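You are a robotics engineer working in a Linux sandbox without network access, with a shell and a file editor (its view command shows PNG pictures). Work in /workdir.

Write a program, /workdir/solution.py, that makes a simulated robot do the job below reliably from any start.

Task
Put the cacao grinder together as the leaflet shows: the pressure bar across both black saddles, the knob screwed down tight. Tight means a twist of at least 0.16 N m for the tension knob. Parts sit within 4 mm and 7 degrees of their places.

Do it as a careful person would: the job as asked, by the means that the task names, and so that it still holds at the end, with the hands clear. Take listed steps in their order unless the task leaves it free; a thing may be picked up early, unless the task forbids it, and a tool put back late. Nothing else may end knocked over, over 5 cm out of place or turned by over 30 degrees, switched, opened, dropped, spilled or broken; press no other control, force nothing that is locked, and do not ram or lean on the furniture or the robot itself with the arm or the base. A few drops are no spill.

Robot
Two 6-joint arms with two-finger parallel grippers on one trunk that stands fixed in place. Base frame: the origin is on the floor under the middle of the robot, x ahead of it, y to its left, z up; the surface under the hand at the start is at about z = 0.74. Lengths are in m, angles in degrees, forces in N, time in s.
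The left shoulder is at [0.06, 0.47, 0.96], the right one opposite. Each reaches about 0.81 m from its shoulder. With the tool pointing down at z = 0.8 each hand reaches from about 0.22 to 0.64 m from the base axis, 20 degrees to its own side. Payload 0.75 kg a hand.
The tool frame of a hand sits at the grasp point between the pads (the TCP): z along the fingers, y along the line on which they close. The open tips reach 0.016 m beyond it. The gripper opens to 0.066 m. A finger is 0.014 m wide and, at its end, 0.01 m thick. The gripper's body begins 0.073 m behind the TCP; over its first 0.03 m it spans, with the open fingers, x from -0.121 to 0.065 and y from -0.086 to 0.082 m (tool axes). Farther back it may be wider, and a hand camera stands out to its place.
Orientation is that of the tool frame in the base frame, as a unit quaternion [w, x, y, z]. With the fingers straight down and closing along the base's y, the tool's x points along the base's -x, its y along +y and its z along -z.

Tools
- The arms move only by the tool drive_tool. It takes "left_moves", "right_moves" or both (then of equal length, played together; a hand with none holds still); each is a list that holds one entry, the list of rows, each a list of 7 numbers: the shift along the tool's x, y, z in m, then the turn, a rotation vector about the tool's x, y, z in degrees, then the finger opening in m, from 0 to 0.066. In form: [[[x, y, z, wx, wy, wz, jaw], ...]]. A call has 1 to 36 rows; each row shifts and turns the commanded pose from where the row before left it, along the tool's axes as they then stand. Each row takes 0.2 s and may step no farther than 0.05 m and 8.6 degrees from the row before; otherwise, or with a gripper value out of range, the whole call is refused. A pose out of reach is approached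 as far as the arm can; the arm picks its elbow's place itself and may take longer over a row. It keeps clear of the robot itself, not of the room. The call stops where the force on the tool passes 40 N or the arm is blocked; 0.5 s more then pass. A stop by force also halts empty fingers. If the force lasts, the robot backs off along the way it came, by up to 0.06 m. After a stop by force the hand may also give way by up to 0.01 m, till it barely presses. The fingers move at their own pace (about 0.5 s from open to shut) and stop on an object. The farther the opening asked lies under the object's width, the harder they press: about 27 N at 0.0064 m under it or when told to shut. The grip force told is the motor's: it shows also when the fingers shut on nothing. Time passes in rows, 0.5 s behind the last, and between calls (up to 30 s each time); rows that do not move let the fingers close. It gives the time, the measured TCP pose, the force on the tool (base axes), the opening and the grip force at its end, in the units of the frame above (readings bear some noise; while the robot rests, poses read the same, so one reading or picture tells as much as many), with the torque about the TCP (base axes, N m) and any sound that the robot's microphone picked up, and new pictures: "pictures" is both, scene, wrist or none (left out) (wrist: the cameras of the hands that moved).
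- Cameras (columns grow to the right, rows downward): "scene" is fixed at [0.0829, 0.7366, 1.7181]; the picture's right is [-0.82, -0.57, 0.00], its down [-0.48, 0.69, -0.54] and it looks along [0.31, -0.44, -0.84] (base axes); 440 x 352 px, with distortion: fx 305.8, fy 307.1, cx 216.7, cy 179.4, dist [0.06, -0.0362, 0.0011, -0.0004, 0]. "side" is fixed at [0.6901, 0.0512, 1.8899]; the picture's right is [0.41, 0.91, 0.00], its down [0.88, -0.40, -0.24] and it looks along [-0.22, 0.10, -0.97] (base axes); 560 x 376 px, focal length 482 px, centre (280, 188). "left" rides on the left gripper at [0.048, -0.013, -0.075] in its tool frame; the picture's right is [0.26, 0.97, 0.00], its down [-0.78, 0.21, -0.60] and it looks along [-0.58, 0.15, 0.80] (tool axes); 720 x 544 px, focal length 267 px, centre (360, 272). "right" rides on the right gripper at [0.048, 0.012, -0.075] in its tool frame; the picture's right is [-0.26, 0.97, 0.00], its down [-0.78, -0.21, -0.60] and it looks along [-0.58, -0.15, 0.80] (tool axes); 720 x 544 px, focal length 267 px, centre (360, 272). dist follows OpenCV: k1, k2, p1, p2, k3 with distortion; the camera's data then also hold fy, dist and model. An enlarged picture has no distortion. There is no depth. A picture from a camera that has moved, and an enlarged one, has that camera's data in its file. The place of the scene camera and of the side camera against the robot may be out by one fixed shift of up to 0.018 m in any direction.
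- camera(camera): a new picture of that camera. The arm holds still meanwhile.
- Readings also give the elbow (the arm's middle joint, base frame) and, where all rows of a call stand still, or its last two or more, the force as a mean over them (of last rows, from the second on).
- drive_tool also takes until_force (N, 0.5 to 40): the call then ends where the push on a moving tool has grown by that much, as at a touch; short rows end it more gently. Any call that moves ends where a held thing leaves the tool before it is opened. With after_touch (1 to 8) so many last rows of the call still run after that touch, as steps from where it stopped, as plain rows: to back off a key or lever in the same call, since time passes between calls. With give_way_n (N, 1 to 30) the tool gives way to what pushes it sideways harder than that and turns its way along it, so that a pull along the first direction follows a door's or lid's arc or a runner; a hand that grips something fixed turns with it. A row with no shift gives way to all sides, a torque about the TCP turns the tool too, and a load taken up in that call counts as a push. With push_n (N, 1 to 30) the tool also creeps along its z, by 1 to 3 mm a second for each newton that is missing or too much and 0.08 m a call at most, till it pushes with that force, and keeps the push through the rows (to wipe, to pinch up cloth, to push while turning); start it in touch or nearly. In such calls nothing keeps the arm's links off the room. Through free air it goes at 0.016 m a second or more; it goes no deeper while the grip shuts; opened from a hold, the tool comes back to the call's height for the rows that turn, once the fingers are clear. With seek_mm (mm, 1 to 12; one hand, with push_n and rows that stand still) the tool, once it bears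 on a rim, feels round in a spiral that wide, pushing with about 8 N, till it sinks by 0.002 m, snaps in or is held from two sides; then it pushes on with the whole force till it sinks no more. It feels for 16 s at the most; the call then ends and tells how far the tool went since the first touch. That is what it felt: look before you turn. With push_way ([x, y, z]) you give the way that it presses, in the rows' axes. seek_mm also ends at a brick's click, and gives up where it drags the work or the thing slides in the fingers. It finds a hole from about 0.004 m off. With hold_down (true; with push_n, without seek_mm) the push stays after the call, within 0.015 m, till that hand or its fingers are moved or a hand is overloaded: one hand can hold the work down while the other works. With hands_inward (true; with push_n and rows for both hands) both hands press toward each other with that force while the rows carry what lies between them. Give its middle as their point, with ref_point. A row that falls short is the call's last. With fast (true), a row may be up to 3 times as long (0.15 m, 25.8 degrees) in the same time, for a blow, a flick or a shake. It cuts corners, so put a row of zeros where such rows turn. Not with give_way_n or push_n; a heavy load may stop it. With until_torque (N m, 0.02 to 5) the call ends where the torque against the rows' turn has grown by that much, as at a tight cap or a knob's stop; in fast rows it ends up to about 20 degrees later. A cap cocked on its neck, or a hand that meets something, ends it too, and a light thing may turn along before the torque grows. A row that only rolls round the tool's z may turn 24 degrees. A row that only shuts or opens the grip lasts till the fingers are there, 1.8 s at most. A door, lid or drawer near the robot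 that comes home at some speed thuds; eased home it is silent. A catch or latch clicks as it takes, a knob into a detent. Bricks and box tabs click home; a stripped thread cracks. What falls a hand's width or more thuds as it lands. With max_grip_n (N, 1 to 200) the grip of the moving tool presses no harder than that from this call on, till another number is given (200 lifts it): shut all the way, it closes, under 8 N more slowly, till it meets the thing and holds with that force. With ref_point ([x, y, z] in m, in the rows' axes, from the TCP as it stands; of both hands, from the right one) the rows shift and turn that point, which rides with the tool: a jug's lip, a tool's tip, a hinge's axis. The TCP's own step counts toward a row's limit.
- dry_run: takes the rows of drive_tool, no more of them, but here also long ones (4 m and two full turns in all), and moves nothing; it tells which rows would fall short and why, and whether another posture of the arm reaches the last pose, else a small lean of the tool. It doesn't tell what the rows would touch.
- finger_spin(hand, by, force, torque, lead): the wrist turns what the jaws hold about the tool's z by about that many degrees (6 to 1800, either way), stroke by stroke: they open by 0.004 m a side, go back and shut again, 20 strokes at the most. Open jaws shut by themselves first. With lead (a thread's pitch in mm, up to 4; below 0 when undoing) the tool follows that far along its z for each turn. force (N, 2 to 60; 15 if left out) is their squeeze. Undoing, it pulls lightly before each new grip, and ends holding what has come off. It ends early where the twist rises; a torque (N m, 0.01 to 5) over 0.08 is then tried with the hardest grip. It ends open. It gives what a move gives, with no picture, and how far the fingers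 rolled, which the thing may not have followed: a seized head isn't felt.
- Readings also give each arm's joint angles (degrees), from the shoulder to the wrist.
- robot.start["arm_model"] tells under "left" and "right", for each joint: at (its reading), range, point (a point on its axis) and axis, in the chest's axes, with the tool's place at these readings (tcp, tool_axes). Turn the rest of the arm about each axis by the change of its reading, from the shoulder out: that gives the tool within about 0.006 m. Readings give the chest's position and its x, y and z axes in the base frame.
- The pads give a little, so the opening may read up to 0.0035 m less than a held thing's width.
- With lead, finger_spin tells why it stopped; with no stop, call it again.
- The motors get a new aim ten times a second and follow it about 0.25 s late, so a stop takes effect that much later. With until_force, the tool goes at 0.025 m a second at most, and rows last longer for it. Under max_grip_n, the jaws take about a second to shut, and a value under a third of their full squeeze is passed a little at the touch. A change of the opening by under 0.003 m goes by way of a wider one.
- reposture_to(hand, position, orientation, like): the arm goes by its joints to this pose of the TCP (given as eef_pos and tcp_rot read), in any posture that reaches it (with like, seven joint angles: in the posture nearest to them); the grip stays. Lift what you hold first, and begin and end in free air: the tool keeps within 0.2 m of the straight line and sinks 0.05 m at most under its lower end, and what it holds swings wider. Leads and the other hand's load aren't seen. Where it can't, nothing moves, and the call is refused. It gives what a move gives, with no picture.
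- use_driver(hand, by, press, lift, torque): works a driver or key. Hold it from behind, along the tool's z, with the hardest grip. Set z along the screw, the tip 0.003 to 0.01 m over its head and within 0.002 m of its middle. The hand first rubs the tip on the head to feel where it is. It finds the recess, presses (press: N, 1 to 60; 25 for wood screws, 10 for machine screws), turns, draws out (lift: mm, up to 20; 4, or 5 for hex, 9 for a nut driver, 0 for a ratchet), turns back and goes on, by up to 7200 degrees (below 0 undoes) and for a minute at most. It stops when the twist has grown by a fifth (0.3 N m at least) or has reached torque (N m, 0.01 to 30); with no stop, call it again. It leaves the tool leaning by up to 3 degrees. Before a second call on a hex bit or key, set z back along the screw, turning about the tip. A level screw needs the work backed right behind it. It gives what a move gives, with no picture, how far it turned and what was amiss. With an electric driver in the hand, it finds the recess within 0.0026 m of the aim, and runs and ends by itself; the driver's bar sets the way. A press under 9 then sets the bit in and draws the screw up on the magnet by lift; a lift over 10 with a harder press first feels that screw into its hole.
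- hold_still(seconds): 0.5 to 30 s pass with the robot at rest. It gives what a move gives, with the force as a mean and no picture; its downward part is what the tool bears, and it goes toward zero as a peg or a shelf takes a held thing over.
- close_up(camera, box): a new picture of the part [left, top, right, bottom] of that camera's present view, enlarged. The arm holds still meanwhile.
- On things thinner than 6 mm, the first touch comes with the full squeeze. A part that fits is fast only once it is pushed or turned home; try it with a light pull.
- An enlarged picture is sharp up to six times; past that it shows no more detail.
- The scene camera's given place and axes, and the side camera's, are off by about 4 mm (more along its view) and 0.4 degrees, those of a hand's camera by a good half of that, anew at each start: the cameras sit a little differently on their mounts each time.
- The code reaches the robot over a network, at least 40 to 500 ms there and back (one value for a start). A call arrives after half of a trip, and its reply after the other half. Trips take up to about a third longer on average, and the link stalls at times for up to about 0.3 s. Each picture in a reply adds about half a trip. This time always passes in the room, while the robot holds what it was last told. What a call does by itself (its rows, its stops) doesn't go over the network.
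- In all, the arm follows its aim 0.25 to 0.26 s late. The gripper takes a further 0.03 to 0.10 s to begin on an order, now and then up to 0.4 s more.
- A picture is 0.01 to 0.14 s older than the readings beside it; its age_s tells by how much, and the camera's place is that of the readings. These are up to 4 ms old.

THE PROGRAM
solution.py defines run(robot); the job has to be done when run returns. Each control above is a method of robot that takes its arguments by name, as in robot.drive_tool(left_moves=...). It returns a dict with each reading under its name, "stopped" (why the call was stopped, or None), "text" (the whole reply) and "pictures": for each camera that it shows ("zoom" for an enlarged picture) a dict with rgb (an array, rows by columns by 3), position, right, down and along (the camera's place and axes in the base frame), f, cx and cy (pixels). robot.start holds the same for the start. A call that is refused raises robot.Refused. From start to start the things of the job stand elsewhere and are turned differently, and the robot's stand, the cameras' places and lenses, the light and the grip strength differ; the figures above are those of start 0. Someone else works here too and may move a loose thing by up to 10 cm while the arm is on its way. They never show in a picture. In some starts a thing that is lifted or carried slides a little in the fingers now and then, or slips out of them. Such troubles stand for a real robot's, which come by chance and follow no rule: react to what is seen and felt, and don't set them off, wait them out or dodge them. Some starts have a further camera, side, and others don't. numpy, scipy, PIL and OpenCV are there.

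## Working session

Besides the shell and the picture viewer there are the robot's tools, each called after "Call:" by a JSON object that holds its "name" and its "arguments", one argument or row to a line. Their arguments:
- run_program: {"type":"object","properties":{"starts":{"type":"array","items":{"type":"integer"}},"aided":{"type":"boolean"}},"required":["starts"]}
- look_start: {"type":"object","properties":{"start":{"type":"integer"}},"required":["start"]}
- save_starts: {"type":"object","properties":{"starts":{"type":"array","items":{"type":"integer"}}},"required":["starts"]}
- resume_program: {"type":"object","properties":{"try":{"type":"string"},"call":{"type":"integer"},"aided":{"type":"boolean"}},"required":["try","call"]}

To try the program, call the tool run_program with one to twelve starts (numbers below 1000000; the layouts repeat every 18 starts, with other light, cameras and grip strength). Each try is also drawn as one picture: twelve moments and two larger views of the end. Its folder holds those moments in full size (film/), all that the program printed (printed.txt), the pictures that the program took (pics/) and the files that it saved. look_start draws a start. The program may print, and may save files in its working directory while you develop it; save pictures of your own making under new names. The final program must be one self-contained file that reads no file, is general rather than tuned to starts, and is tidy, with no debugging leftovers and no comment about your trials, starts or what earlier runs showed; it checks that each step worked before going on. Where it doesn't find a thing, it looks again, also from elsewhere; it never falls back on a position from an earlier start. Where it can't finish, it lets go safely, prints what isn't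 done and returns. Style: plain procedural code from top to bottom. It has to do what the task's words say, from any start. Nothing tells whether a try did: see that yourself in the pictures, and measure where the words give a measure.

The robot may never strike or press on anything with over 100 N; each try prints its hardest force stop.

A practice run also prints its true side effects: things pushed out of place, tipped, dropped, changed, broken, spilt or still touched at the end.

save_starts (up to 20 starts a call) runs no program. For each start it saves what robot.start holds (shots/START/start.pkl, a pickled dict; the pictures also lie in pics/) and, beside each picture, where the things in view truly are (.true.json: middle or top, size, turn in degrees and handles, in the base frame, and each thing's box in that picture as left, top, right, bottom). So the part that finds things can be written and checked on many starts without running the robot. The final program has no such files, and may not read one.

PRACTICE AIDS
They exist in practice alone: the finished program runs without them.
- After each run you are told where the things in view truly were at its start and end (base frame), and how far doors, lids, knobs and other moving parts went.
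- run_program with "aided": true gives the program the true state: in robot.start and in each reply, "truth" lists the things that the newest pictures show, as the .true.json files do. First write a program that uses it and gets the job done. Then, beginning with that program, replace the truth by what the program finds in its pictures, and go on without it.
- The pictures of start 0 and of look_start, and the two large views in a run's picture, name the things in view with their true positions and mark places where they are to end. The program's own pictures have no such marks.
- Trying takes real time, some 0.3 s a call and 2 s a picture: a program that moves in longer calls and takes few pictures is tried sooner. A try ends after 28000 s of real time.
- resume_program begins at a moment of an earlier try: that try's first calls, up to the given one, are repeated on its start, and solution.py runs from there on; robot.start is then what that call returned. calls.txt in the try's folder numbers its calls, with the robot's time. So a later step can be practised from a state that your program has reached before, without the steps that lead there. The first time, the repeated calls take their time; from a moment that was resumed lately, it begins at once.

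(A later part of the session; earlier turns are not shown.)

```bash
cd /workdir; cat src/p0_head.py src/p2_parts.py src/p4_arm.py
```

```text
"""Puts the cacao grinder together, steering by the hand cameras and shape models of the parts."""
import functools
import itertools

import cv2
import numpy as np
from scipy.spatial import ConvexHull
from scipy.spatial.transform import Rotation

cv2.setNumThreads(1)
MM = 0.001
UP = np.array([0.0, 0.0, 1.0])
inv = np.linalg.inv
norm = np.linalg.norm


# ---------------------------------------------------------------- poses

def rot(x=0.0, y=0.0, z=0.0):
    """Rotation matrix of a rotation vector in degrees."""
    return cv2.Rodrigues(np.radians([x, y, z]))[0]


def rotvec(R):
    return Rotation.from_matrix(R[:3, :3]).as_rotvec(degrees=True)


def frame(R=None, p=(0, 0, 0)):
    T = np.eye(4)
    if R is not None:
        T[:3, :3] = R
    T[:3, 3] = p
    return T


def shift(x=0.0, y=0.0, z=0.0):
    return frame(p=(x, y, z))


def turn(x=0.0, y=0.0, z=0.0):
    return frame(rot(x, y, z))


def carry(T, points):
    return np.asarray(points) @ T[:3, :3].T + T[:3, 3]


def unit(v):
    return v / np.maximum(norm(v, axis=-1, keepdims=True), 1e-12)


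def gap(A, B):
    """Distance and angle between two poses."""
    return norm(A[:3, 3] - B[:3, 3]), norm(rotvec(A[:3, :3].T @ B[:3, :3]))


def swing(a, b):
    """The shortest rotation that takes direction a to direction b."""
    axis = np.cross(a, b)
    if norm(axis) < 1e-9 and np.dot(a, b) < 0:
        axis = np.cross(a, [0.3, 0.5, 0.8])
    return rot(*unit(axis) * np.degrees(np.arctan2(norm(np.cross(a, b)), np.dot(a, b))))


# ---------------------------------------------------------------- the parts and the hand
# In the grinder's frame x runs along the runners' axles, the front looks along -y and z = 0 is its foot.

def square(half, z0, z1, bevel=0.0):
    return block((-half, half), (-half, half), (z0, z1), bevel)


def base_shape():
    angle = np.radians(np.arange(0, 360, 9))
    outline = np.stack([np.cos(angle), np.sin(angle)], 1)
    outline /= norm(outline, 3.7, axis=1, keepdims=True)
    body = hull([(*point * half, z) for half, z in ((99.9, 4.7), (98.3, 45), (96.8, 60.2), (89, 67.5))
                 for point in outline], smooth=True)
    return model(body, rod(72, 67.5, 72), *SHAFT["solids"])


def cradle_shape():
    solids = [pierced(block((-22.75, 22.75), (-12.9, 12.9), (40.6, 59), 0.35), square(7.46, 40.6, 59))]
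    for s in (1, -1):
        solids.append(pierced(block((-7.9, 7.9), (s * 12.9, s * 86), (47, 58.9), 0.35),
                              block((-2.95, 2.95), (s * 43.86, s * 81.55), (47, 58.9))))
        for xs in ((s * 23.6, s * 32.45), (s * 68.9, s * 77.6)):
            foot = ((33.94, 0), (33.94, 8.75), (16.97, 15.8))
            prong = ((4.54, 15.8), (16.97, 15.8), (11.95, 41), (6.38, 41), (4.54, 37.8))
            solids.append(hull([(x, k * y, z) for x in xs for k in (1, -1) for y, z in foot], 0.35))
            solids += [hull([(x, k * y, z) for x in xs for y, z in prong], 0.35) for k in (1, -1)]
        solids += [block((s * 32.45, s * 68.9), (k * 28.4, k * 33.94), (0, 8.4), 0.35) for k in (1, -1)]
    return model(*solids)


def finger(side, opening, grown=0.0):
    """The two solids of a finger in the tool frame, the opening in mm."""
    layers = (((-1.6, 8.4), (0, 1.8), 16.4 + grown), ((-19.9, 18.4), (5.2, 25.4), -34.6), ((-26, 30), (6, 29), -47),
              ((-28, 30), (7, 29), -57), ((-23, 21), (8, 29), -73))
    return [hull([(x + i * grown, side * (opening / 2 + y + j * grown), z) for xs, ys, z in part
                  for i, x in zip((-1, 1), xs) for j, y in zip((-1, 1), ys)]) for part in (layers[:2], layers[1:])]


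SHAFT = model(rod(8.8, 72, 122.8), square(5.9, 122.8, 164.5), square(4.4, 164.5, 166.5), rod(3.85, 166.5, 206.3),
              rod(2.95, 206.3, 208))
SHAPES = {
    "base": base_shape(),
    "drum": model(pierced(rod(95, 0, 71.6), rod(93.3, 0, 71.6)), pierced(rod(93.3, 0, 13.2), rod(9.3, 0, 13.2)),
                  pierced(rod(15.75, 13.2, 48.8), rod(9.3, 13.2, 48.8)), pierced(rod(15.15, 48.8, 50), rod(9.3, 48.8, 50))),
    "ring": model(pierced(rod(16, 0, 8), rod(9, 1, 7), rod(9.9, 0, 8))),
    "cradle": cradle_shape(),
    "runner": model(rod(26, -16.3, 16.3, 2), rod(4, -26.5, 26.5, 0.8)),
    "saddle": model(block((-26.6, 26.6), (-7.9, 7.9), (26.5, 38), 0.8),
                    *[block((s * 18.65, s * 26.65), (-4, 4), (0, 26.5), 0.6) for s in (1, -1)]),
    "scraper": model(block((-21, 21), (-6.8, 6.8), (62.1, 78), 1.2), block((-18.2, 18.2), (-2, 2), (0, 62.1), 0.5)),
    "bar": model(pierced(hull([(x, k * y, z) for x in (-68, 68) for k in (1, -1) for y, z in ((10.25, 0), (11, 0.75), (11, 9.25), (10.25, 10))]),
                         square(6.3, 1.3, 8.7), square(7.6, 0, 10))),
    "seat": model(pierced(rod(13, 0, 8), rod(4.4, 0.8, 7.2), rod(5.2, 0, 8))),
    "spring": model(pierced(rod(9.2, 0, 20, 1), rod(6.8, 0, 20))),
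    "knob": model(star(17.8, 1.75, 5, 12.5, 25, 1.7), rod(9.9, 0, 12.5)),
    "board": model(block((-420, 420), (-180, 180), (-14, 0), 1.5)),
    "holder": model(block((-25, 25), (-38.5, 38.5), (0, 40))),
    "rest": model(block((-70, 70), (-24, 24), (0, 9))),
}
HAND_BODY = [block((-30, 20), (-84, 82), (-103, -74)), block((40, 64), (-24, 24), (-92, -68)),
             block((-41, -30), (-30, 30), (-103, -85)), block((-119, -78), (-23, 23), (-130, -95)),
             block((-78, -30), (-18, 18), (-125, -103)), block((-42, 28), (-30, 30), (-230, -103))]


# ---------------------------------------------------------------- the arms
# An arm's "errors" are what its readings don't tell: six joint offsets, six gives under gravity, and the shift and
# turn of its foot and of its camera's mount. "eye" is the camera's nominal pose in the tool frame.

SHOULDER = np.array([0.06, 0.47, 0.96])
UPPER_ARM, FOREARM, HAND = np.array([0.05958, 0.0, 0.30005]), 0.3, 0.19977
LOWEST = np.array([-170, -100, 20, -170, 10, -172])
HIGHEST = np.array([170, 69, 172, 170, 119, 172])
FRICTION, FRICTION_GROWTH = np.array([0.25, 0.7, 0.45, 0.25, 0.28, 0.36]), np.array([0, 0.06, 0, 0, 0, 0])
SAG, SCATTER = np.array([0, 0.18, 0.1, 0.5, 0.3, 0]), np.array([0.04, 0.1, 0.12, 0.1, 0.12, 0.1])
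LOAD_SAG, SHOULDER_LIFT = np.array([0, 0.16, 0.14, 0.5, 0.25, 0.3]), 10.4
MASS_CENTRES = np.array([(0.02, 0, 0.2, 1), (0.1, 0, 0, 1), (0.25, 0, 0, 1), (0.045, 0, 0, 1), (-0.012, 0, -0.11, 1),
                         (0, 0, 0.02, 1)])
DOWN = np.diag([-1.0, 1.0, -1.0])
OPEN = 0.066
USUAL_ERRORS = np.r_[np.zeros(6), 0, -0.01, 0.1, 0.3, 0, -0.2, np.zeros(12)]
ERROR_SPREADS = np.r_[1, 1, 1, 3, 2, 2, 0.01, 0.06, 0.1, 0.3, 0.3, 0.3, [5 * MM] * 3, 0.007, 0.007, 0.001,
                      [0.4 * MM] * 3, [0.006] * 3]


def chain(side, q):
    """The frames of the six joints, each turning about its own z, y, y, x, y, x; the tool's frame comes last."""
    steps = (frame(rot(z=-side * q[0]), SHOULDER * [1, side, 1]), turn(y=q[1]), frame(rot(y=q[2] - 90), UPPER_ARM),
             turn(x=-side * q[3]), frame(rot(y=q[4]), (FOREARM, 0, 0)), turn(x=-side * q[5]),
             frame(rot(y=90), (HAND, 0, 0)))
    return list(itertools.accumulate(steps, np.matmul))


def joint_axes(side, frames):
    return np.array([T[:3, k] * (1 if k == 1 else -side) for T, k in zip(frames, (2, 1, 1, 0, 1, 0))])


def jacobian(side, q, point):
    """How the point (m) and the tool's turn (degrees) change with each degree of each joint."""
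    frames = chain(side, q)[:6]
    axes = joint_axes(side, frames)
    return np.hstack([np.radians(np.cross(axes, point - np.array(frames)[:, :3, 3])), axes]).T


def gravity_torque(arm, q):
    frames = np.array(chain(arm["side"], q))
    links, masses = np.array([1, 2, 3, 4, 6, 6]), np.array([0.8, 0.32, 0.41, 0.12, 0.62, arm["load"]])
    centres = np.einsum("mij,mj->mi", frames[links, :3], MASS_CENTRES)
    levers = centres[:, None] - frames[:6, :3, 3]
    axes = joint_axes(arm["side"], frames)
    return -9.81 * masses @ ((axes[:, 0] * levers[..., 1] - axes[:, 1] * levers[..., 0]) * (np.arange(6) <= links[:, None]))


def foot(arm):
    return nudge(arm["errors"][12:18], SHOULDER * [1, arm["side"], 1])


def tool_pose(arm, q=None, torque=None):
    """Where the tool truly is at these readings."""
    q = arm["q"] if q is None else q
    torque = gravity_torque(arm, q) if torque is None else torque
    return foot(arm) @ chain(arm["side"], q + arm["errors"][:6] + arm["errors"][6:12] * torque)[-1]


def camera_mount(arm):
    return arm["eye"] @ nudge(arm["errors"][18:], np.zeros(3))


def solve(side, poses):
    """The true joint angles, elbow up, for each tool pose; not a number where it is out of reach."""
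    R = poses[..., :3, :3]
    x, y, z = np.moveaxis(poses[..., :3, 3] - HAND * R[..., 2] - SHOULDER * [1, side, 1], -1, 0)
    heading, out, upper = np.arctan2(y, x), np.hypot(x, y), norm(UPPER_ARM)
    cosine = (upper ** 2 + out ** 2 + z ** 2 - FOREARM ** 2) / (2 * upper * np.hypot(out, z))
    rise = np.arctan2(z, out) + np.arccos(np.where(np.abs(cosine) < 1, cosine, np.nan))
    dip = -np.arctan2(z - upper * np.sin(rise), out - upper * np.cos(rise))
    along = np.stack([np.cos(heading) * np.cos(dip), np.sin(heading) * np.cos(dip), -np.sin(dip)], -1)
    across = np.stack([-np.sin(heading), np.cos(heading), 0 * heading], -1)
    M = np.stack([along, across, np.cross(along, across)], -2) @ R
    shoulder = np.arctan2(UPPER_ARM[2], UPPER_ARM[0]) - rise
    return np.degrees(np.stack([-side * heading, shoulder, dip + np.pi / 2 - shoulder,
                                -side * np.arctan2(M[..., 1, 2], -M[..., 2, 2]), np.arccos(M[..., 0, 2].clip(-1, 1)),
                                -side * np.arctan2(M[..., 0, 1], -M[..., 0, 0])], -1))


def within_limits(q):
    bracket_at_forearm = (np.abs(q[..., 5]) > 120) & (q[..., 4] > 104)
    return ((q > LOWEST) & (q < HIGHEST)).all(-1) & ~bracket_at_forearm


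def rough_joints(arm, poses):
    """The readings for each tool pose, leaving out the give."""
    return solve(arm["side"], inv(foot(arm)) @ poses) - arm["errors"][:6]


def joints_for(arm, T):
    """The readings at which the tool truly is at T, or None."""
    q = rough_joints(arm, T)
    return None if np.isnan(q).any() else q - arm["errors"][6:12] * gravity_torque(arm, q)


def read_pose(arm, reply):
    w, x, y, z = reply[arm["hand"] + "_tcp_rot"]
    return frame(Rotation.from_quat([x, y, z, w]).as_matrix(), reply[arm["hand"] + "_eef_pos"])


def sharpened(arm, q, read, doubt):
    """Joint angles, known to within doubt degrees, made to agree with a reading of the tool's pose."""
    reckoned = chain(arm["side"], q)[-1]
    miss = np.r_[read[:3, 3] - reckoned[:3, 3], rotvec(read @ inv(reckoned))]
    weight = np.repeat([1 / (0.1 * MM), 1 / 0.04], 3)
    slopes = np.vstack([jacobian(arm["side"], q, read[:3, 3]) * weight[:, None], np.eye(6) / doubt])
    return q + np.linalg.lstsq(slopes, np.r_[miss * weight, np.zeros(6)], rcond=None)[0]


def take_readings(arm, reply):
    q = np.delete(np.array(reply[arm["hand"] + "_joint angles"], float), 2)
    arm["reply"], arm["opening"] = reply, reply[arm["hand"] + "_gripper_width"]
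    arm["q"] = sharpened(arm, q, read_pose(arm, reply), 0.035)


def make_arm(robot, hand):
    arm = {"robot": robot, "hand": hand, "side": 1 if hand == "left" else -1, "errors": USUAL_ERRORS, "load": 0.0,
           "jaw": OPEN, "held": None, "way": np.zeros(6), "habit": np.zeros((3, 6)),
           "lens": make_view(robot.start["pictures"][hand])}
    take_readings(arm, robot.start)
    arm["aim"], arm["command"] = arm["q"], chain(arm["side"], arm["q"])[-1]
    arm["eye"] = arm["told eye"] = inv(arm["command"]) @ arm["lens"]["pose"]
    return arm


def send(arm, aims, pace=1.0, rest=0, **options):
    """Runs the motors' aim through these joint angles. Tells whether it got through without a stop."""
    poses, last = [], arm["aim"]
    for aim in aims:
        count = 1
        while True:
            steps = [chain(arm["side"], q)[-1] for q in np.linspace(last, aim, count + 1)]
            longest = max(max(np.array(gap(a, b)) / [0.045, 8.0]) for a, b in zip(steps, steps[1:])) / pace
            if longest <= 1:
                break
            count = max(count + 1, int(count * longest))
        poses, last = poses + steps[1:], aim
    poses += [poses[-1] if poses else arm["command"]] * max(rest, not poses)
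    moves = [inv(a) @ b for a, b in zip([arm["command"]] + poses, poses)]
    rows = [[float(x) for x in (*move[:3, 3], *rotvec(move), arm["jaw"])] for move in moves]
    arm["aim"], arm["command"] = last, poses[-1]
    for first in range(0, len(rows), 36):
        take_readings(arm, arm["robot"].drive_tool(**{arm["hand"] + "_moves": [rows[first:first + 36]]}, **options))
        if arm["reply"]["stopped"]:
            sync(arm, arm["q"])
            return False
    return True


def order(arm, aim):
    """Gives the motors their aim by an absolute order, after which the robot's commanded pose is known exactly."""
    T = chain(arm["side"], aim)[-1]
    x, y, z, w = Rotation.from_matrix(T[:3, :3]).as_quat().tolist()
    try:
        take_readings(arm, arm["robot"].reposture_to(hand=arm["hand"], position=T[:3, 3].tolist(), orientation=[w, x, y, z],
                                                     like=np.insert(aim, 2, 0).tolist()))
        arm["aim"], arm["command"] = aim, T
    except arm["robot"].Refused:
        pass


def sync(arm, q):
    """Goes to these joint angles from a commanded pose that isn't known, as after a stop."""
    arm["aim"], arm["command"], arm["way"] = arm["q"], chain(arm["side"], arm["q"])[-1], np.zeros(6)
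    order(arm, q + lead(arm, q, 0))


def lead(arm, q, way):
    """How far the motors' aim must lie from q for each joint to get there, moving this way (0: at rest)."""
    torque = gravity_torque(arm, q)
    sag = SAG * torque + (LOAD_SAG * (torque - gravity_torque({**arm, "load": 0.0}, q)) if arm["load"] > 0.05 else 0)
    habit = arm["habit"][1] + np.where(way > 0, way * arm["habit"][2], -way * arm["habit"][0])
    return way * (FRICTION + FRICTION_GROWTH * np.abs(torque)) - sag + habit


def overloaded(arm, q):
    """Whether the shoulder can only hold or lower the arm here, but not raise it."""
    return gravity_torque(arm, q)[1] > SHOULDER_LIFT


def learn(arm, before):
    """Improves the lead by how far from their aim the joints have come to rest, or have stayed stuck."""
    surprise = np.clip(arm["aim"] - arm["q"] - lead(arm, arm["q"], arm["way"]), -0.6, 0.6)
    surprise *= ((arm["q"] - before) * arm["way"] > 0.2) | (surprise * arm["way"] > 0)
    arm["habit"] = arm["habit"] + surprise * np.array([0.45 * (arm["way"] < 0), [0.15] * 6, 0.45 * (arm["way"] > 0)])


def follow(arm, path, pace=1.0, rest=0, free=True, **options):
    """Moves the joints through these readings, leading each by its friction."""
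    aims, before, last = [], arm["q"], arm["q"]
    for q in path:
        arm["way"] = np.where(np.abs(q - last) > 0.05, np.sign(q - last), 0)
        aims.append(q + lead(arm, q, arm["way"]))
        before, last = last, q
    through = send(arm, aims, pace, rest, **options)
    if through and free:
        learn(arm, before)
    return through


def offset(arm, T, point):
    """The shift of this point of the tool, and the turn, that would take the tool to T."""
    now = tool_pose(arm)
    return np.r_[carry(T, point) - carry(now, point), rotvec(T @ inv(now))]


def correct(arm, miss, point, tolerance):
    """Makes up for the miss in one go, with the joints that do it most surely; the others stay stuck in their friction."""
    slopes = jacobian(arm["side"], arm["q"], carry(tool_pose(arm), point)) / tolerance[:, None]
    best, heavy = (np.inf, np.zeros(6)), overloaded(arm, arm["q"])
    for used in itertools.product((0, 1), repeat=6):
        step = np.linalg.solve((slopes * used).T @ (slopes * used) + np.eye(6), (slopes * used).T @ (miss / tolerance))
        turning_back = np.sign(step) != arm["way"]
        scatter = used * SCATTER * (1 + 0.7 * turning_back)
        cost = norm(miss / tolerance - slopes @ step) ** 2 + norm(slopes * scatter) ** 2
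        if any(used) and not (heavy and step[1] < 0) and cost < best[0]:
            best = cost, step
    step = best[1]
    way = np.sign(step.round(6))
    fresh = arm["q"] + step + lead(arm, arm["q"], way * 0.9)
    aim = np.where((way == arm["way"]) & (way != 0), arm["aim"] + step, fresh)
    arm["way"] = way
    return send(arm, np.linspace(arm["aim"], aim, 3)[1:])


def settle(arm, T, point, within=0.5 * MM, height=1.5 * MM, tries=6, yaw=0.7):
    """Corrects by the readings until this point of the tool is where T puts it. Gives the distance left."""
    tolerance = np.array([within, within, height, 1.0, 1.0, yaw]) * 0.5
    for _ in range(tries):
        if norm(offset(arm, T, point) / tolerance) < 2.2 or not correct(arm, offset(arm, T, point), point, tolerance):
            break
    return norm(offset(arm, T, point)[:2])
```

```bash
cd /workdir; cat src/p7_plan.py
```

```text
# ---------------------------------------------------------------- room for the hand
# The room is a stack of height maps with 1 mm cells, in which everything is grown by each of the clearances.

MAP_CORNER, MAP_SIZE = np.array([0.08, -0.62]), np.array([840, 1680])
CLEARANCES = (20, 12, 8, 5, 3, 2, 1, 0, -1)
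CRAMP = dict(zip(CLEARANCES, (0, 0.05, 0.2, 0.6, 1.6, 3.5, 8, 18, np.inf)))
SPARE = 9 * MM


def cells(points):
    return ((points[..., :2] - MAP_CORNER) / MM).astype(np.int32).clip(0, MAP_SIZE - 1)


def top_view(thing):
    """The map's cells around the thing, and its height in each, in tenths of a mm."""
    if "top" not in thing or thing["top"][0] is not thing["pose"]:
        rims = carry(thing["pose"], thing["shape"]["edges"][:, :3])
        low, high = cells(rims.min(0)), cells(rims.max(0)) + 1
        eye = middle(thing) + 200 * UP
        spots = (np.stack(np.mgrid[low[0]:high[0], low[1]:high[1]], -1) + 0.5) * MM + MAP_CORNER
        rays = np.dstack([spots, 0 * spots[..., 0]]).reshape(-1, 3) - eye
        depth = [first_hit(thing["shape"], thing["pose"], eye, part) for part in np.array_split(rays, len(rays) // 4000 + 1)]
        heights = eye[2] * (1 - np.concatenate(depth).clip(0, 1)).reshape(spots.shape[:2])
        np.maximum.at(heights, tuple((cells(rims) - low).T), rims[:, 2])
        thing["top"] = thing["pose"], np.s_[low[0]:high[0], low[1]:high[1]], np.uint16(heights * 1e4)
    return thing["top"][1:]


def make_room(things, without=()):
    """The room among the things. The robot's stand and what lies well beyond the board count as taken."""
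    board = named(things, "board")[0]
    corners = board["shape"]["corners"] - 2 * MM * np.sign(board["shape"]["corners"])
    outline = cv2.convexHull(cells(carry(board["pose"], corners))[:, ::-1].copy())
    surface = cv2.fillConvexPoly(np.full(MAP_SIZE, TABLE * 1e4, np.uint16), outline, BOARD_TOP * 1e4)
    tops = np.zeros(MAP_SIZE, np.uint16)
    for thing in things:
        if thing is not board and not any(thing is other for other in without):
            area, heights = top_view(thing)
            tops[area] = np.maximum(tops[area], heights)
    tops[:cells(np.array([0.2, 0]))[0]] = 8350
    tops[:, outline[..., 0].max() + 190:] = tops[outline[..., 1].max() + 170:] = 20000
    room = [np.maximum(tops, cv2.erode(surface, np.ones((3, 3))) + 5).ravel()]
    for clearance, less in zip(CLEARANCES[-3::-1], CLEARANCES[-2::-1]):
        kernel = cv2.getStructuringElement(cv2.MORPH_ELLIPSE * (clearance != 2), (2 * (clearance - less) + 1,) * 2)
        tops, surface = cv2.dilate(tops, kernel), cv2.dilate(surface, kernel) if clearance <= 5 else surface
        room.insert(0, np.maximum(tops + 7 * clearance, surface + 12).ravel())
    return room


def clearance(room, points):
    """The clearance in mm of each set of points: 0 if they graze something, -1 if they lie inside it."""
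    result = np.full(len(points), CLEARANCES[0])
    owner, where = np.repeat(np.arange(len(points)), points.shape[1]), cells(points).reshape(-1, 2)
    where, height = where[:, 0] * MAP_SIZE[1] + where[:, 1], points[..., 2].ravel() * 1e4
    for level, less in zip(room, CLEARANCES[1:]):
        hit = np.flatnonzero(height < level[where])
        owner, where, height = owner[hit], where[hit], height[hit]
        result[owner] = less
    return result


def skin(solids, spacing):
    """Points spread over the edges and faces of the solids."""
    points = []
    for solid in solids:
        rims = solid["edges"][:, :3]
        grid = np.meshgrid(*[np.linspace(a, b, int((b - a) / spacing) + 2) for a, b in zip(rims.min(0), rims.max(0))])
        grid = np.stack(grid, -1).reshape(-1, 3)
        points += [solid["corners"], rims, grid[np.abs(depth_inside(solid, grid) - 0.3 * spacing) < 0.31 * spacing]]
    points = np.vstack(points)
    return np.float32(points[np.unique(np.round(points / spacing), axis=0, return_index=True)[1]])


def hand_skin():
    """Points on the shut hand, and by what share of the opening each moves along y."""
    grown = [hull((solid["corners"] + 4 * MM * np.sign(solid["corners"] - solid["corners"].mean(0))) / MM) for solid in HAND_BODY]
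    palm = skin(grown[:3], 6 * MM)
    palm = palm[(palm[:, 2] > np.where(palm[:, 0] < -0.034, -0.09, -0.072)) & (np.abs(palm[:, 1]) < 0.04)]
    parts = [(palm, 0), (skin(grown[:5], 14 * MM), 0), (skin(grown[5:], 24 * MM), 0)]
    for side in (1, -1):
        fine, coarse = skin(finger(side, 0)[:1], 3 * MM), skin(finger(side, 0), 8 * MM)
        parts += [(points, side / 2) for points in (fine[fine[:, 2] > 0], coarse[coarse[:, 2] <= 0], finger(side, 0)[0]["corners"])]
    return np.float32(np.vstack([points for points, _ in parts])), np.concatenate([[share] * len(points) for points, share in parts])


HAND_POINTS, HAND_SHARES = hand_skin()


@functools.cache
def hand_points(opening, shut=None):
    """Points on the hand at this opening (mm), and on the fingertips at a second one."""
    sets = [HAND_POINTS + np.outer(HAND_SHARES, [0, width * MM, 0]) for width in (opening, shut or opening)]
    return np.float32(np.vstack([sets[0], sets[1][HAND_POINTS[:, 2] > (0 if shut else 1)]]))


@functools.cache
def part_points(name):
    """Points on the part with its holes filled."""
    return skin([{**solid, "hole": None} for solid in SHAPES[name]["solids"]], max(4 * MM, SHAPES[name]["reach"] / 14))


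def clearance_at(room, poses, points):
    poses = np.float32(poses)
    return np.concatenate([clearance(room, points @ part[:, :3, :3].transpose(0, 2, 1) + part[:, None, :3, 3])
                           for part in np.array_split(poses, len(poses) * len(points) // 200000 + 1)])


def forearm_clearance(room, arm, poses, q):
    """The clearance under the forearm, for tool poses and their joint angles."""
    heading, rise = np.radians(-arm["side"] * q[:, 0]), np.arctan2(UPPER_ARM[2], UPPER_ARM[0]) - np.radians(q[:, 1])
    out = np.stack([np.cos(heading), np.sin(heading), 0 * heading], 1)
    elbow = SHOULDER * [1, arm["side"], 1] + norm(UPPER_ARM) * (out * np.cos(rise)[:, None] + np.outer(np.sin(rise), UP))
    line = np.linspace(elbow, poses[:, :3, 3] - HAND * poses[:, :3, 2], 12, axis=1)
    across = np.cross(out, UP)[:, None]
    return clearance(room, np.hstack([line - 0.042 * UP + k * across for k in (-0.026, 0, 0.026)]))


# ---------------------------------------------------------------- choosing grips
# A grip is the tool's pose in the part's frame. It is listed by its point of contact, the direction in which the
# fingers close, the part's width there, the least reach of the tips beyond the contact and a cost. Grips that cost
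# MAKESHIFT or more only serve to fetch a part from an awkward place.

X, Y, Z = np.eye(3)
MAKESHIFT = 4
GRIPS = {
    "base": [((0, 0, 85), Y, 17.6, 9, 0)],
    "drum": [((0, 0, 43), Y, 31.5, 5, 0)],
    "ring": [((0, 0, 4), Y, 32, 1, 0), ((0, 0, 6), Y, 32, 1, 4)],
    "cradle": [((0, 0, 52), X, 45.5, 2.5, 0), ((16, 0, 52), Y, 25.8, 2.5, 1.5), ((0, 26, 53), X, 15.8, 2.5, 3)],
    "runner": [((0, 0, 0), Y, 52, 2.5, 0), ((0, 0, 8), Y, 52, 2.5, 2), ((17, 0, 0), Z, 32.6, 2.5, 1.5)],
    "saddle": [((0, 0, 32), Y, 15.8, 1, 0), ((14, 0, 32), Y, 15.8, 1, 1), ((0, 0, 32), X, 53.2, 1, 0.7),
               ((0, 0, 12), X, 53.2, 1, 4), ((0, 0, 32.2), Z, 11.5, 1, 4)],
    "scraper": [((0, 0, 70), X, 42, 1, 0), ((0, 0, 70), Y, 13.6, 2.5, 0)]
               + [((0, 0, 70), rot(*skew) @ X, width, 1, 4 + (width - 42) / 4) for sign in (1, -1)
                  for skew, width in (((0, 20 * sign, 0), 45), ((0, 0, 17 * sign), 44), ((0, 0, 34 * sign), 46))]
               + [((0, 0, z), rot(y=skew) @ X, width, 1, 4 + abs(skew) / 20) for z in (20, 44)
                  for skew, width in ((0, 36.4), (20, 45), (-20, 45), (36, 57), (-36, 57))],
    "bar": [((0, 0, 5), Y, 22, 1, 0), ((22, 0, 5), Y, 22, 1, 0.6), ((50, 0, 5), Y, 22, 1, 4), ((22, 0, 5), Z, 10, 2.5, 4)],
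    "seat": [((0, 0, 4), Y, 26, 1, 0), ((0, 0, 6), Y, 26, 1, 4)],
    "spring": [((0, 0, 10), Y, 18.4, 1, 0)],
    "knob": [((0, 0, 19), X, 37, 2.5, 0)],
}
# Where on the pad the contact lies: how far from its middle, how far from its tip, and at what cost.
TOUCHES = ((0, 9, 0), (0, 5, 0.15), (0, 2.5, 0.5), (0, 1, 1.2), (3.3, 1, 1.8), (-3.3, 1, 1.8))
PAD = np.array([3.4, 0, 16.4]) * MM
RELAY_COST = 5.0
STRETCH = (25, 40, 62), (3, 1.5, 0)  # elbow angles and their costs: a stretched arm moves in jerks
MASSES = {"drum": 0.93, "runner": 0.19, "cradle": 0.1}
LET_GO_ABOVE = {"drum": [4 * MM], "ring": [6 * MM], "runner": [0, 8 * MM]}  # where the shaft's tip would meet the palm
# The tilts in which a part may be let go on the board, each with a cost and its period about the vertical.
LAY_DOWN = {
    "runner": [((0, 90, 0), 0, 180)], "cradle": [((0, 0, 0), 0, 180)], "bar": [((0, 0, 0), 0, 180), ((35, 0, 0), 4, 360)],
    "ring": [((0, 0, 0), 0, 1), ((30, 0, 0), 4, 360)], "seat": [((0, 0, 0), 0, 1), ((35, 0, 0), 4, 360)],
    "spring": [((0, 0, 0), 0, 1), ((15, 0, 0), 4, 360)], "knob": [((0, 0, 0), 0, 72), ((180, 0, 0), 0, 72)],
    "saddle": [((0, 0, 0), 0, 180), ((90, 0, 0), 0, 360), ((0, 90, 0), 1, 360), ((70, 0, 0), 4, 360)],
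    "scraper": [((85.6, 0, 0), 0, 360), ((0, 87.5, 0), 1, 360), ((85.6, 0, 0), 4, 360), ((70, 0, 0), 5, 360)],
}


@functools.cache
def symmetries(name):
    period = {"cradle": 180, "saddle": 180, "scraper": 180, "bar": 180, "knob": 72}.get(name, 15)
    turns = [turn(z=yaw) for yaw in range(0, 360, period)]
    flip = nudge(np.r_[0, 0, 0, np.pi, 0, 0], SHAPES[name]["middle"])
    return np.array(turns + [T @ flip for T in turns if name in ("ring", "runner", "bar", "seat", "spring")])


@functools.cache
def grips_of(name):
    """The grips in which the hand touches the part only with its pads; those of a family are turned alike."""
    found, shape = {}, SHAPES[name]
    angles = np.arange(0, 360, 15 if name == "drum" else 7.5)
    for (point, axis, width, least, cost), sign, angle in itertools.product(GRIPS[name], (1, -1), angles):
        family = hash((*axis.round(2) * sign, angle // 15))
        R = swing(Y, axis) @ rot(y=angle) @ rot(z=90 - 90 * sign)
        for aside, depth, extra in (touch for touch in TOUCHES if touch[1] >= least):
            grip = frame(R, np.array(point) * MM - R @ (PAD + np.array([aside, 0, -depth]) * MM))
            key = min(map(tuple, (np.round(symmetries(name) @ grip, 4) + 0.0).reshape(-1, 16).tolist()))
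            if key not in found:
                points = carry(grip, hand_points(width + 2.4))
                points = points[norm(points - shape["middle"], axis=1) < shape["reach"] + MM]
                clear = all((depth_inside(solid, points) < -0.9 * MM).all() for solid in shape["solids"])
                found[key] = clear and (grip, width * MM, cost + extra, family, cost >= MAKESHIFT)
    return dict(zip(("pose", "width", "cost", "family", "makeshift"), map(np.array, zip(*filter(None, found.values())))))


def strain(q):
    """A cost for joint angles near their limits; infinite beyond them."""
    margin = np.minimum(q - LOWEST, HIGHEST - q)
    return np.where(within_limits(q), (np.maximum(1 - np.nan_to_num(margin) / 12, 0) ** 2).sum(-1) * 3, np.inf)


def hold_costs(arms, room, name, grips, poses, lift):
    """For each pose of the part, each arm and each grip: the cost of holding it there and this much higher.

    Also gives which of the part's symmetries has that cost."""
    turned, widths = symmetries(name)[:, None] @ grips["pose"], grips["width"]
    best, which = np.full((len(poses), len(arms), len(widths)), np.inf), np.zeros((len(poses), len(arms), len(widths)), int)
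    for index, pose in enumerate(poses):
        downward = pose[2, :3] @ turned[..., :3, :3]
        twins, kinds = np.nonzero((downward[..., 2] < -0.3) & (np.abs(downward[..., 1]) < 0.55))
        tools = pose @ turned[twins, kinds]
        joints = [rough_joints(arm, tools) for arm in arms]
        costs = np.array([np.maximum(strain(q), strain(rough_joints(arm, shift(z=lift) @ tools))) for arm, q in zip(arms, joints)])
        costs += np.interp(tools[:, 2, 2], (-1, -0.69, -0.3), (0, 0.7, 9)) + 8 * tools[:, 2, 1] ** 2
        costs += np.interp(np.nan_to_num(joints)[..., 2], *STRETCH)
        for width in set(widths):
            own = np.flatnonzero((widths[kinds] == width) & np.isfinite(costs.min(0)))
            if len(own):
                points = hand_points(round((width + SPARE) / MM), round(width / MM))
                costs[:, own] += [CRAMP[free] for free in clearance_at(room, tools[own], points)]
        for k, (arm, q, cost) in enumerate(zip(arms, joints, costs)):
            own = np.flatnonzero(np.isfinite(cost))
            cost[own] += np.where(forearm_clearance(room, arm, tools[own], q[own]) < 20, np.inf, 0)
            order = own[np.argsort(-cost[own])]
            best[index, k, kinds[order]], which[index, k, kinds[order]] = cost[order], twins[order]
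    return best, which


def pick_costs(arms, things, thing):
    """For each arm and each grip: the cost of taking the thing where it lies, and the symmetry for it."""
    name, room = thing["name"], make_room(things, [thing])
    costs, twins = hold_costs(arms, room, name, grips_of(name), [thing["pose"]], lift_to_clear(room, name, thing["pose"]) + 0.02)
    return costs[0] + grips_of(name)["cost"], twins[0]


def lift_to_clear(room, name, pose):
    """How far the part must be raised from this pose to be above all that stands around it."""
    lifts = np.arange(0, 0.25, 2 * MM)
    return lifts[np.argmax(clearance_at(room, [shift(z=lift) @ pose for lift in lifts], part_points(name)) >= 3)]


def free_places(arms, room, board, name):
    """Poses, spread over the board, in which the part would stand clear of everything, and their costs."""
    shape, places, costs = SHAPES[name], [], []
    spots = np.stack(np.mgrid[-0.41:0.42:0.015, -0.17:0.18:0.015], -1).reshape(-1, 2)
    spots = carry(board["pose"], np.column_stack([spots, 0 * spots[:, 0]]))
    around = np.float32([(r * np.cos(a), r * np.sin(a), 0.01) for r in (0.03, 0.05, 0.08) for a in np.arange(12) * np.pi / 6])
    roomy = np.mean([clearance(room, spots[:, None] + step) for step in around[:, None]], axis=0)
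    far = np.max([norm(spots - SHOULDER * [1, arm["side"], 1], axis=1) for arm in arms], axis=0)
    roomy -= 40 * np.maximum(far - 0.65, 0).clip(0, 0.1)
    for tilt, cost, period in LAY_DOWN[name]:
        for yaw in range(0, period, 15 if name == "cradle" else 30):
            height, count = (BOARD_TOP, 14) if cost < MAKESHIFT else (BOARD_TOP + 4 * MM, 5)
            poses = np.repeat([resting(shape, rot(z=yaw) @ rot(*tilt), (0, 0), height)], len(spots), 0)
            outline = carry(poses[0], shape["corners"])
            outline = spots[:, None] + outline + 12 * MM * unit(outline * [1, 1, 0])
            poses[:, :2, 3] += spots[:, :2]
            free = clearance_at(room, shift(z=1.5 * MM) @ poses, part_points(name)[::3])
            good = (free >= 8) & ((surface_at(board, outline) == BOARD_TOP).mean(1) > (0.6 if name == "cradle" else 0.99))
            chosen = []
            for i in np.argsort(-free - roomy, kind="stable"):
                if good[i] and (not chosen or norm(spots[chosen] - spots[i], axis=1).min() > (0.025 if name == "cradle" else 0.05)):
                    chosen.append(i)
            places += list(poses[chosen[:count]])
            costs += [cost] * len(chosen[:count])
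    return places, np.array(costs)


def best_of_families(grips, costs, count=40):
    """The cheapest grips, one of a family."""
    order = np.argsort(costs)[:np.isfinite(costs).sum()]
    return order[np.sort(np.unique(grips["family"][order], return_index=True)[1])][:count]


def seat_costs(arms, things, thing, goals):
    """The poses in which the thing may be let go over the goals, how high each is, and the costs of holding it there."""
    name, grips, room = thing["name"], grips_of(thing["name"]), make_room(things, [thing])
    drops = np.repeat(LET_GO_ABOVE.get(name, [0]), len(goals))
    targets = [shift(z=drop) @ goal for drop, goal in zip(drops, itertools.cycle(goals))]
    costs, twins = hold_costs(arms, room, name, grips, targets, lift_to_clear(room, name, targets[0]) + 0.012)
    costs[..., grips["makeshift"]] = np.inf
    return targets, drops, costs + (drops - drops[0])[:, None, None] / (3 * MM), twins


def plan_move(arms, things, thing, later=None):
    """The best way to begin bringing the thing to its seat, directly or by way of the board.

    Given the things as they will stand later, it is only put within easy reach for then."""
    goals = seats(thing["name"], later or things)[0]
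    if thing["name"] == "drum":
        return plan_drum(arms, things, thing, goals[0])
    name, grips = thing["name"], grips_of(thing["name"])
    pick, pick_twins = pick_costs(arms, things, thing)
    targets, drops, costs, twins = seat_costs(arms, later or things, thing, goals)
    onward = np.zeros(len(drops))
    if (later or (pick + costs).min() > RELAY_COST + 2) and np.isfinite(pick.min()) and np.isfinite(costs.min()):
        used = np.unique(np.concatenate([best_of_families(grips, each) for each in (*pick, *(costs.min(0) + grips["cost"]))]))
        grips, room = {key: column[used] for key, column in grips.items()}, make_room(things + (later or []), [thing])
        places, lay = free_places(arms, room, named(things, "board")[0], name)
        more, more_twins = hold_costs(arms, room, name, grips, places, 0.03)
        pick, pick_twins, targets = pick[:, used], pick_twins[:, used], targets + places
        costs, twins = np.vstack([costs[..., used], more]), np.vstack([twins[..., used], more_twins])
        onward = np.r_[onward, np.full(len(places), np.inf)]
        for _ in range(3):
            again = (more + (costs + onward[:, None, None]).min(0) + grips["cost"]).min((1, 2), initial=np.inf)
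            onward[len(drops):] = RELAY_COST + lay + np.where(lay < MAKESHIFT, again, again.min(initial=np.inf) + RELAY_COST)
        onward[:len(drops)] = np.inf if later else 0
    total = pick + costs + onward[:, None, None]
    target, k, kind = np.unravel_index(total.argmin(), total.shape)
    return {"cost": total.min(), "arm": arms[k], "thing": thing, "grip": grips["pose"][kind], "width": grips["width"][kind],
            "from": thing["pose"] @ symmetries(name)[pick_twins[k, kind]], "final": target < len(drops),
            "to": targets[target] @ symmetries(name)[twins[target, k, kind]], "drop": drops[target] if target < len(drops) else 0}


def heavy_path(arm, start, places, hold):
    """Joint angles that take the drum, turned as at start, through the places, and its last pose; or None.

    The shoulder can't raise the drum far out. There the elbow works alone, and the slanting hand swings round the
    drum's axis to make up for the wrist's arc."""
    arm = {**arm, "load": MASSES["drum"]}
    way = np.sign(np.cross(places[0] - SHOULDER * [1, arm["side"], 1], (start @ inv(hold))[:3, 2])[2]) or 1
    turns = np.array([frame(rot(z=way * yaw) @ start[:3, :3]) for yaw in np.arange(0, 180, 0.5)])
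    path, index, shoulder = [], 0, None
    for place in places:
        joints = rough_joints(arm, frame(p=place) @ turns @ inv(hold))
        if path and overloaded(arm, path[-1]):
            index = max(index - 16, 0)
            index += np.argmax(joints[index:, 1] > shoulder - 0.05)
            if not joints[index, 1] > shoulder - 0.05:
                return None
        if not within_limits(joints[index]):
            return None
        shoulder = joints[index, 1]
        path.append(joints_for(arm, frame(p=place) @ turns[index] @ inv(hold)))
    return path, frame(p=places[-1]) @ turns[index]


def drum_places(room, start, goal):
    """The drum's way straight up from start and across, till it hangs above the goal."""
    top = goal[:3, 3] + (lift_to_clear(room, "drum", goal) + 0.012) * UP
    corner = np.r_[start[:2, 3], top[2]]
    return np.vstack([np.linspace(start[:3, 3], corner, 22), np.linspace(corner, top, 14)[1:]])


def plan_drum(arms, things, drum, goal):
    """The grip in which the drum is easiest to carry to the goal."""
    room, best, drop = make_room(things, [drum]), {"cost": np.inf, "thing": drum}, LET_GO_ABOVE["drum"][0]
    goal = shift(z=drop) @ goal
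    places = drum_places(room, drum["pose"], goal)
    places = np.vstack([places, np.linspace(places[-1], goal[:3, 3], 14)[1:]])
    grips = zip(*(grips_of("drum")[key] for key in ("pose", "width", "cost")))
    for arm, (grip, width, cost), twin in itertools.product(arms, grips, symmetries("drum")):
        start = drum["pose"] @ twin
        if 20 < np.degrees(np.arccos(-grip[2, 2])) < 50 and within_limits(rough_joints(arm, start @ grip)):
            path, end = heavy_path(arm, start, places, inv(grip)) or (None, None)
            if path:
                steps = np.abs(np.diff(path, axis=0))
                cost += strain(np.array(path)).max() + 3 * (1 + grip[2, 2]) + steps[:, 3:].sum() / 200 + steps.max() / 10
                cost += max(60 - min(q[2] for q in path), 0) / 12
                if cost < best["cost"]:
                    cost += CRAMP[clearance_at(room, [tool_pose(arm, q) for q in path], hand_points(41)).min()]
                if cost < best["cost"]:
                    best = {"cost": cost, "arm": arm, "thing": drum, "grip": grip, "width": width, "from": start,
                            "final": True, "to": end, "drop": drop}
    return best


def seats(name, things):
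    """The poses in the grinder at which a part of this kind is still missing, and the thing that they ride on."""
    base = named(things, "base")[0]
    done = [thing for thing in things if thing.get("seated")]
    if name in ("runner", "saddle", "scraper"):
        carrier = named(done, "cradle")[0]
        spot = {"runner": shift(50.6 * MM, 0, 21.2 * MM) @ turn(y=90), "saddle": shift(50.6 * MM, 0, 25.2 * MM),
                "scraper": shift(0, 62.7 * MM, -3.2 * MM) @ turn(z=90)}[name]
        poses = [carrier["pose"] @ turn(z=yaw) @ spot for yaw in (0, 180)]
        return [T for T in poses if all(gap(T, other["pose"])[0] > 0.05 for other in named(done, name))], carrier
    height = {"drum": 74, "ring": 124, "cradle": 91, "bar": 154, "seat": 164 + 28 * len(named(done, "seat")),
              "spring": 172, "knob": 208}[name]
    return [base["pose"] @ shift(z=height * MM) @ turn(z=yaw) for yaw in range(0, 72 if name == "knob" else 1, 18)], base


STEPS = ("drum", "ring", "cradle", "runner", "runner", "saddle", "saddle", "scraper", "scraper", "bar", "seat", "spring",
         "seat", "knob")


def loose(things, *names):
    return [thing for thing in named(things, *(names or STEPS)) if not thing.get("seated")]


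def foreseen(things, name):
    """The things as they will stand when the first part of this kind is due."""
    for step in STEPS[:STEPS.index(name)]:
        for part in loose(things, step)[:1]:
            seated = {**part, "pose": seats(step, things)[0][0], "seated": True}
            things = [seated if thing is part else thing for thing in things]
    return things


def plan_fetch(arms, things):
    """The move for a part that is much easier to get at now than when it is due, or None."""
    for thing in loose(things, "ring", *STEPS[3:]):
        later = foreseen(things, thing["name"])
        then = pick_costs(arms, later, thing)[0].min()
        if then > RELAY_COST + 3 and pick_costs(arms, things, thing)[0].min() < min(then - 3, 30):
            plan = plan_move(arms, things, thing, later)
            if np.isfinite(plan["cost"]):
                return plan
    return None


def hardship(arms, things, parts):
    """How hard it is to get at these parts and to reach the runners' seats."""
    later, runner = foreseen(things, "runner"), make_thing("runner", np.eye(4))
    costs = [seat_costs(arms, later, runner, [goal])[2].min() for goal in seats("runner", later)[0]]
    costs += [min(pick_costs(arms, each, part)[0].min() for each in (things, foreseen(things, part["name"]))) for part in parts]
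    return np.minimum(costs, 100).sum()


def plan_pull(arms, things):
    """Where to pull the base, if it bars the way to parts behind it or stands too far out.

    Gives the things as they will then stand, those that are in the way, and the tool's pose on the shaft or None."""
    base, arm = named(things, "base")[0], arms[0]
    near = [part for part in loose(things, "ring", *STEPS[3:]) if norm(middle(part) - middle(base)) < 0.27]
    parts = [part for part in near if pick_costs(arms, things, part)[0].min() > 9]
    best, room = (hardship(arms, things, parts), (things, [], None)), make_room(things, [base])
    tools = (base["pose"] @ symmetries("base")[:, None] @ grips_of("base")["pose"]).reshape(-1, 4, 4)
    tools = tools[(np.abs(tools[:, 2, 2] + 0.58) < 0.14) & np.isfinite(strain(rough_joints(arm, tools)))]
    for distance, heading in itertools.product((0.045, 0.065, 0.085, 0.105), range(120, 211, 15)):
        if best[0] < 10 + 100 * distance:
            break
        way = rot(z=heading) @ X * distance
        steps = np.array([frame(p=share * way) for share in (0.25, 0.5, 0.75, 1)])
        hit = [thing for thing in all_but(things, base) if any(depth_inside(base["shape"]["solids"][0], carry(
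            inv(step @ base["pose"]) @ thing["pose"], thing["shape"]["edges"][::5, :3])).max() > -5 * MM for step in steps)]
        if len(loose(hit, "ring", *STEPS[3:])) == len(hit):
            pulls = np.array([strain(rough_joints(arm, step @ tools)) + [CRAMP[free] for free in clearance_at(
                room, step @ tools, hand_points(36))] for step in (np.eye(4), shift(z=0.04), steps[-1])]).max(0)
            pulls += 4 * (tools[:, :3, 1] @ unit(way)) ** 2 + 4 * np.maximum(tools[:, 2, 2] + 0.6, 0)
            later = [{**base, "pose": steps[-1] @ base["pose"]} if thing is base else thing for thing in things]
            cost = 10 + 100 * distance + 6 * len(hit) + pulls.min()
            if cost < best[0]:
                best = min(best, (cost + hardship(arms, later, parts), (later, hit, tools[pulls.argmin()])), key=lambda pair: pair[0])
    return best[1]
```

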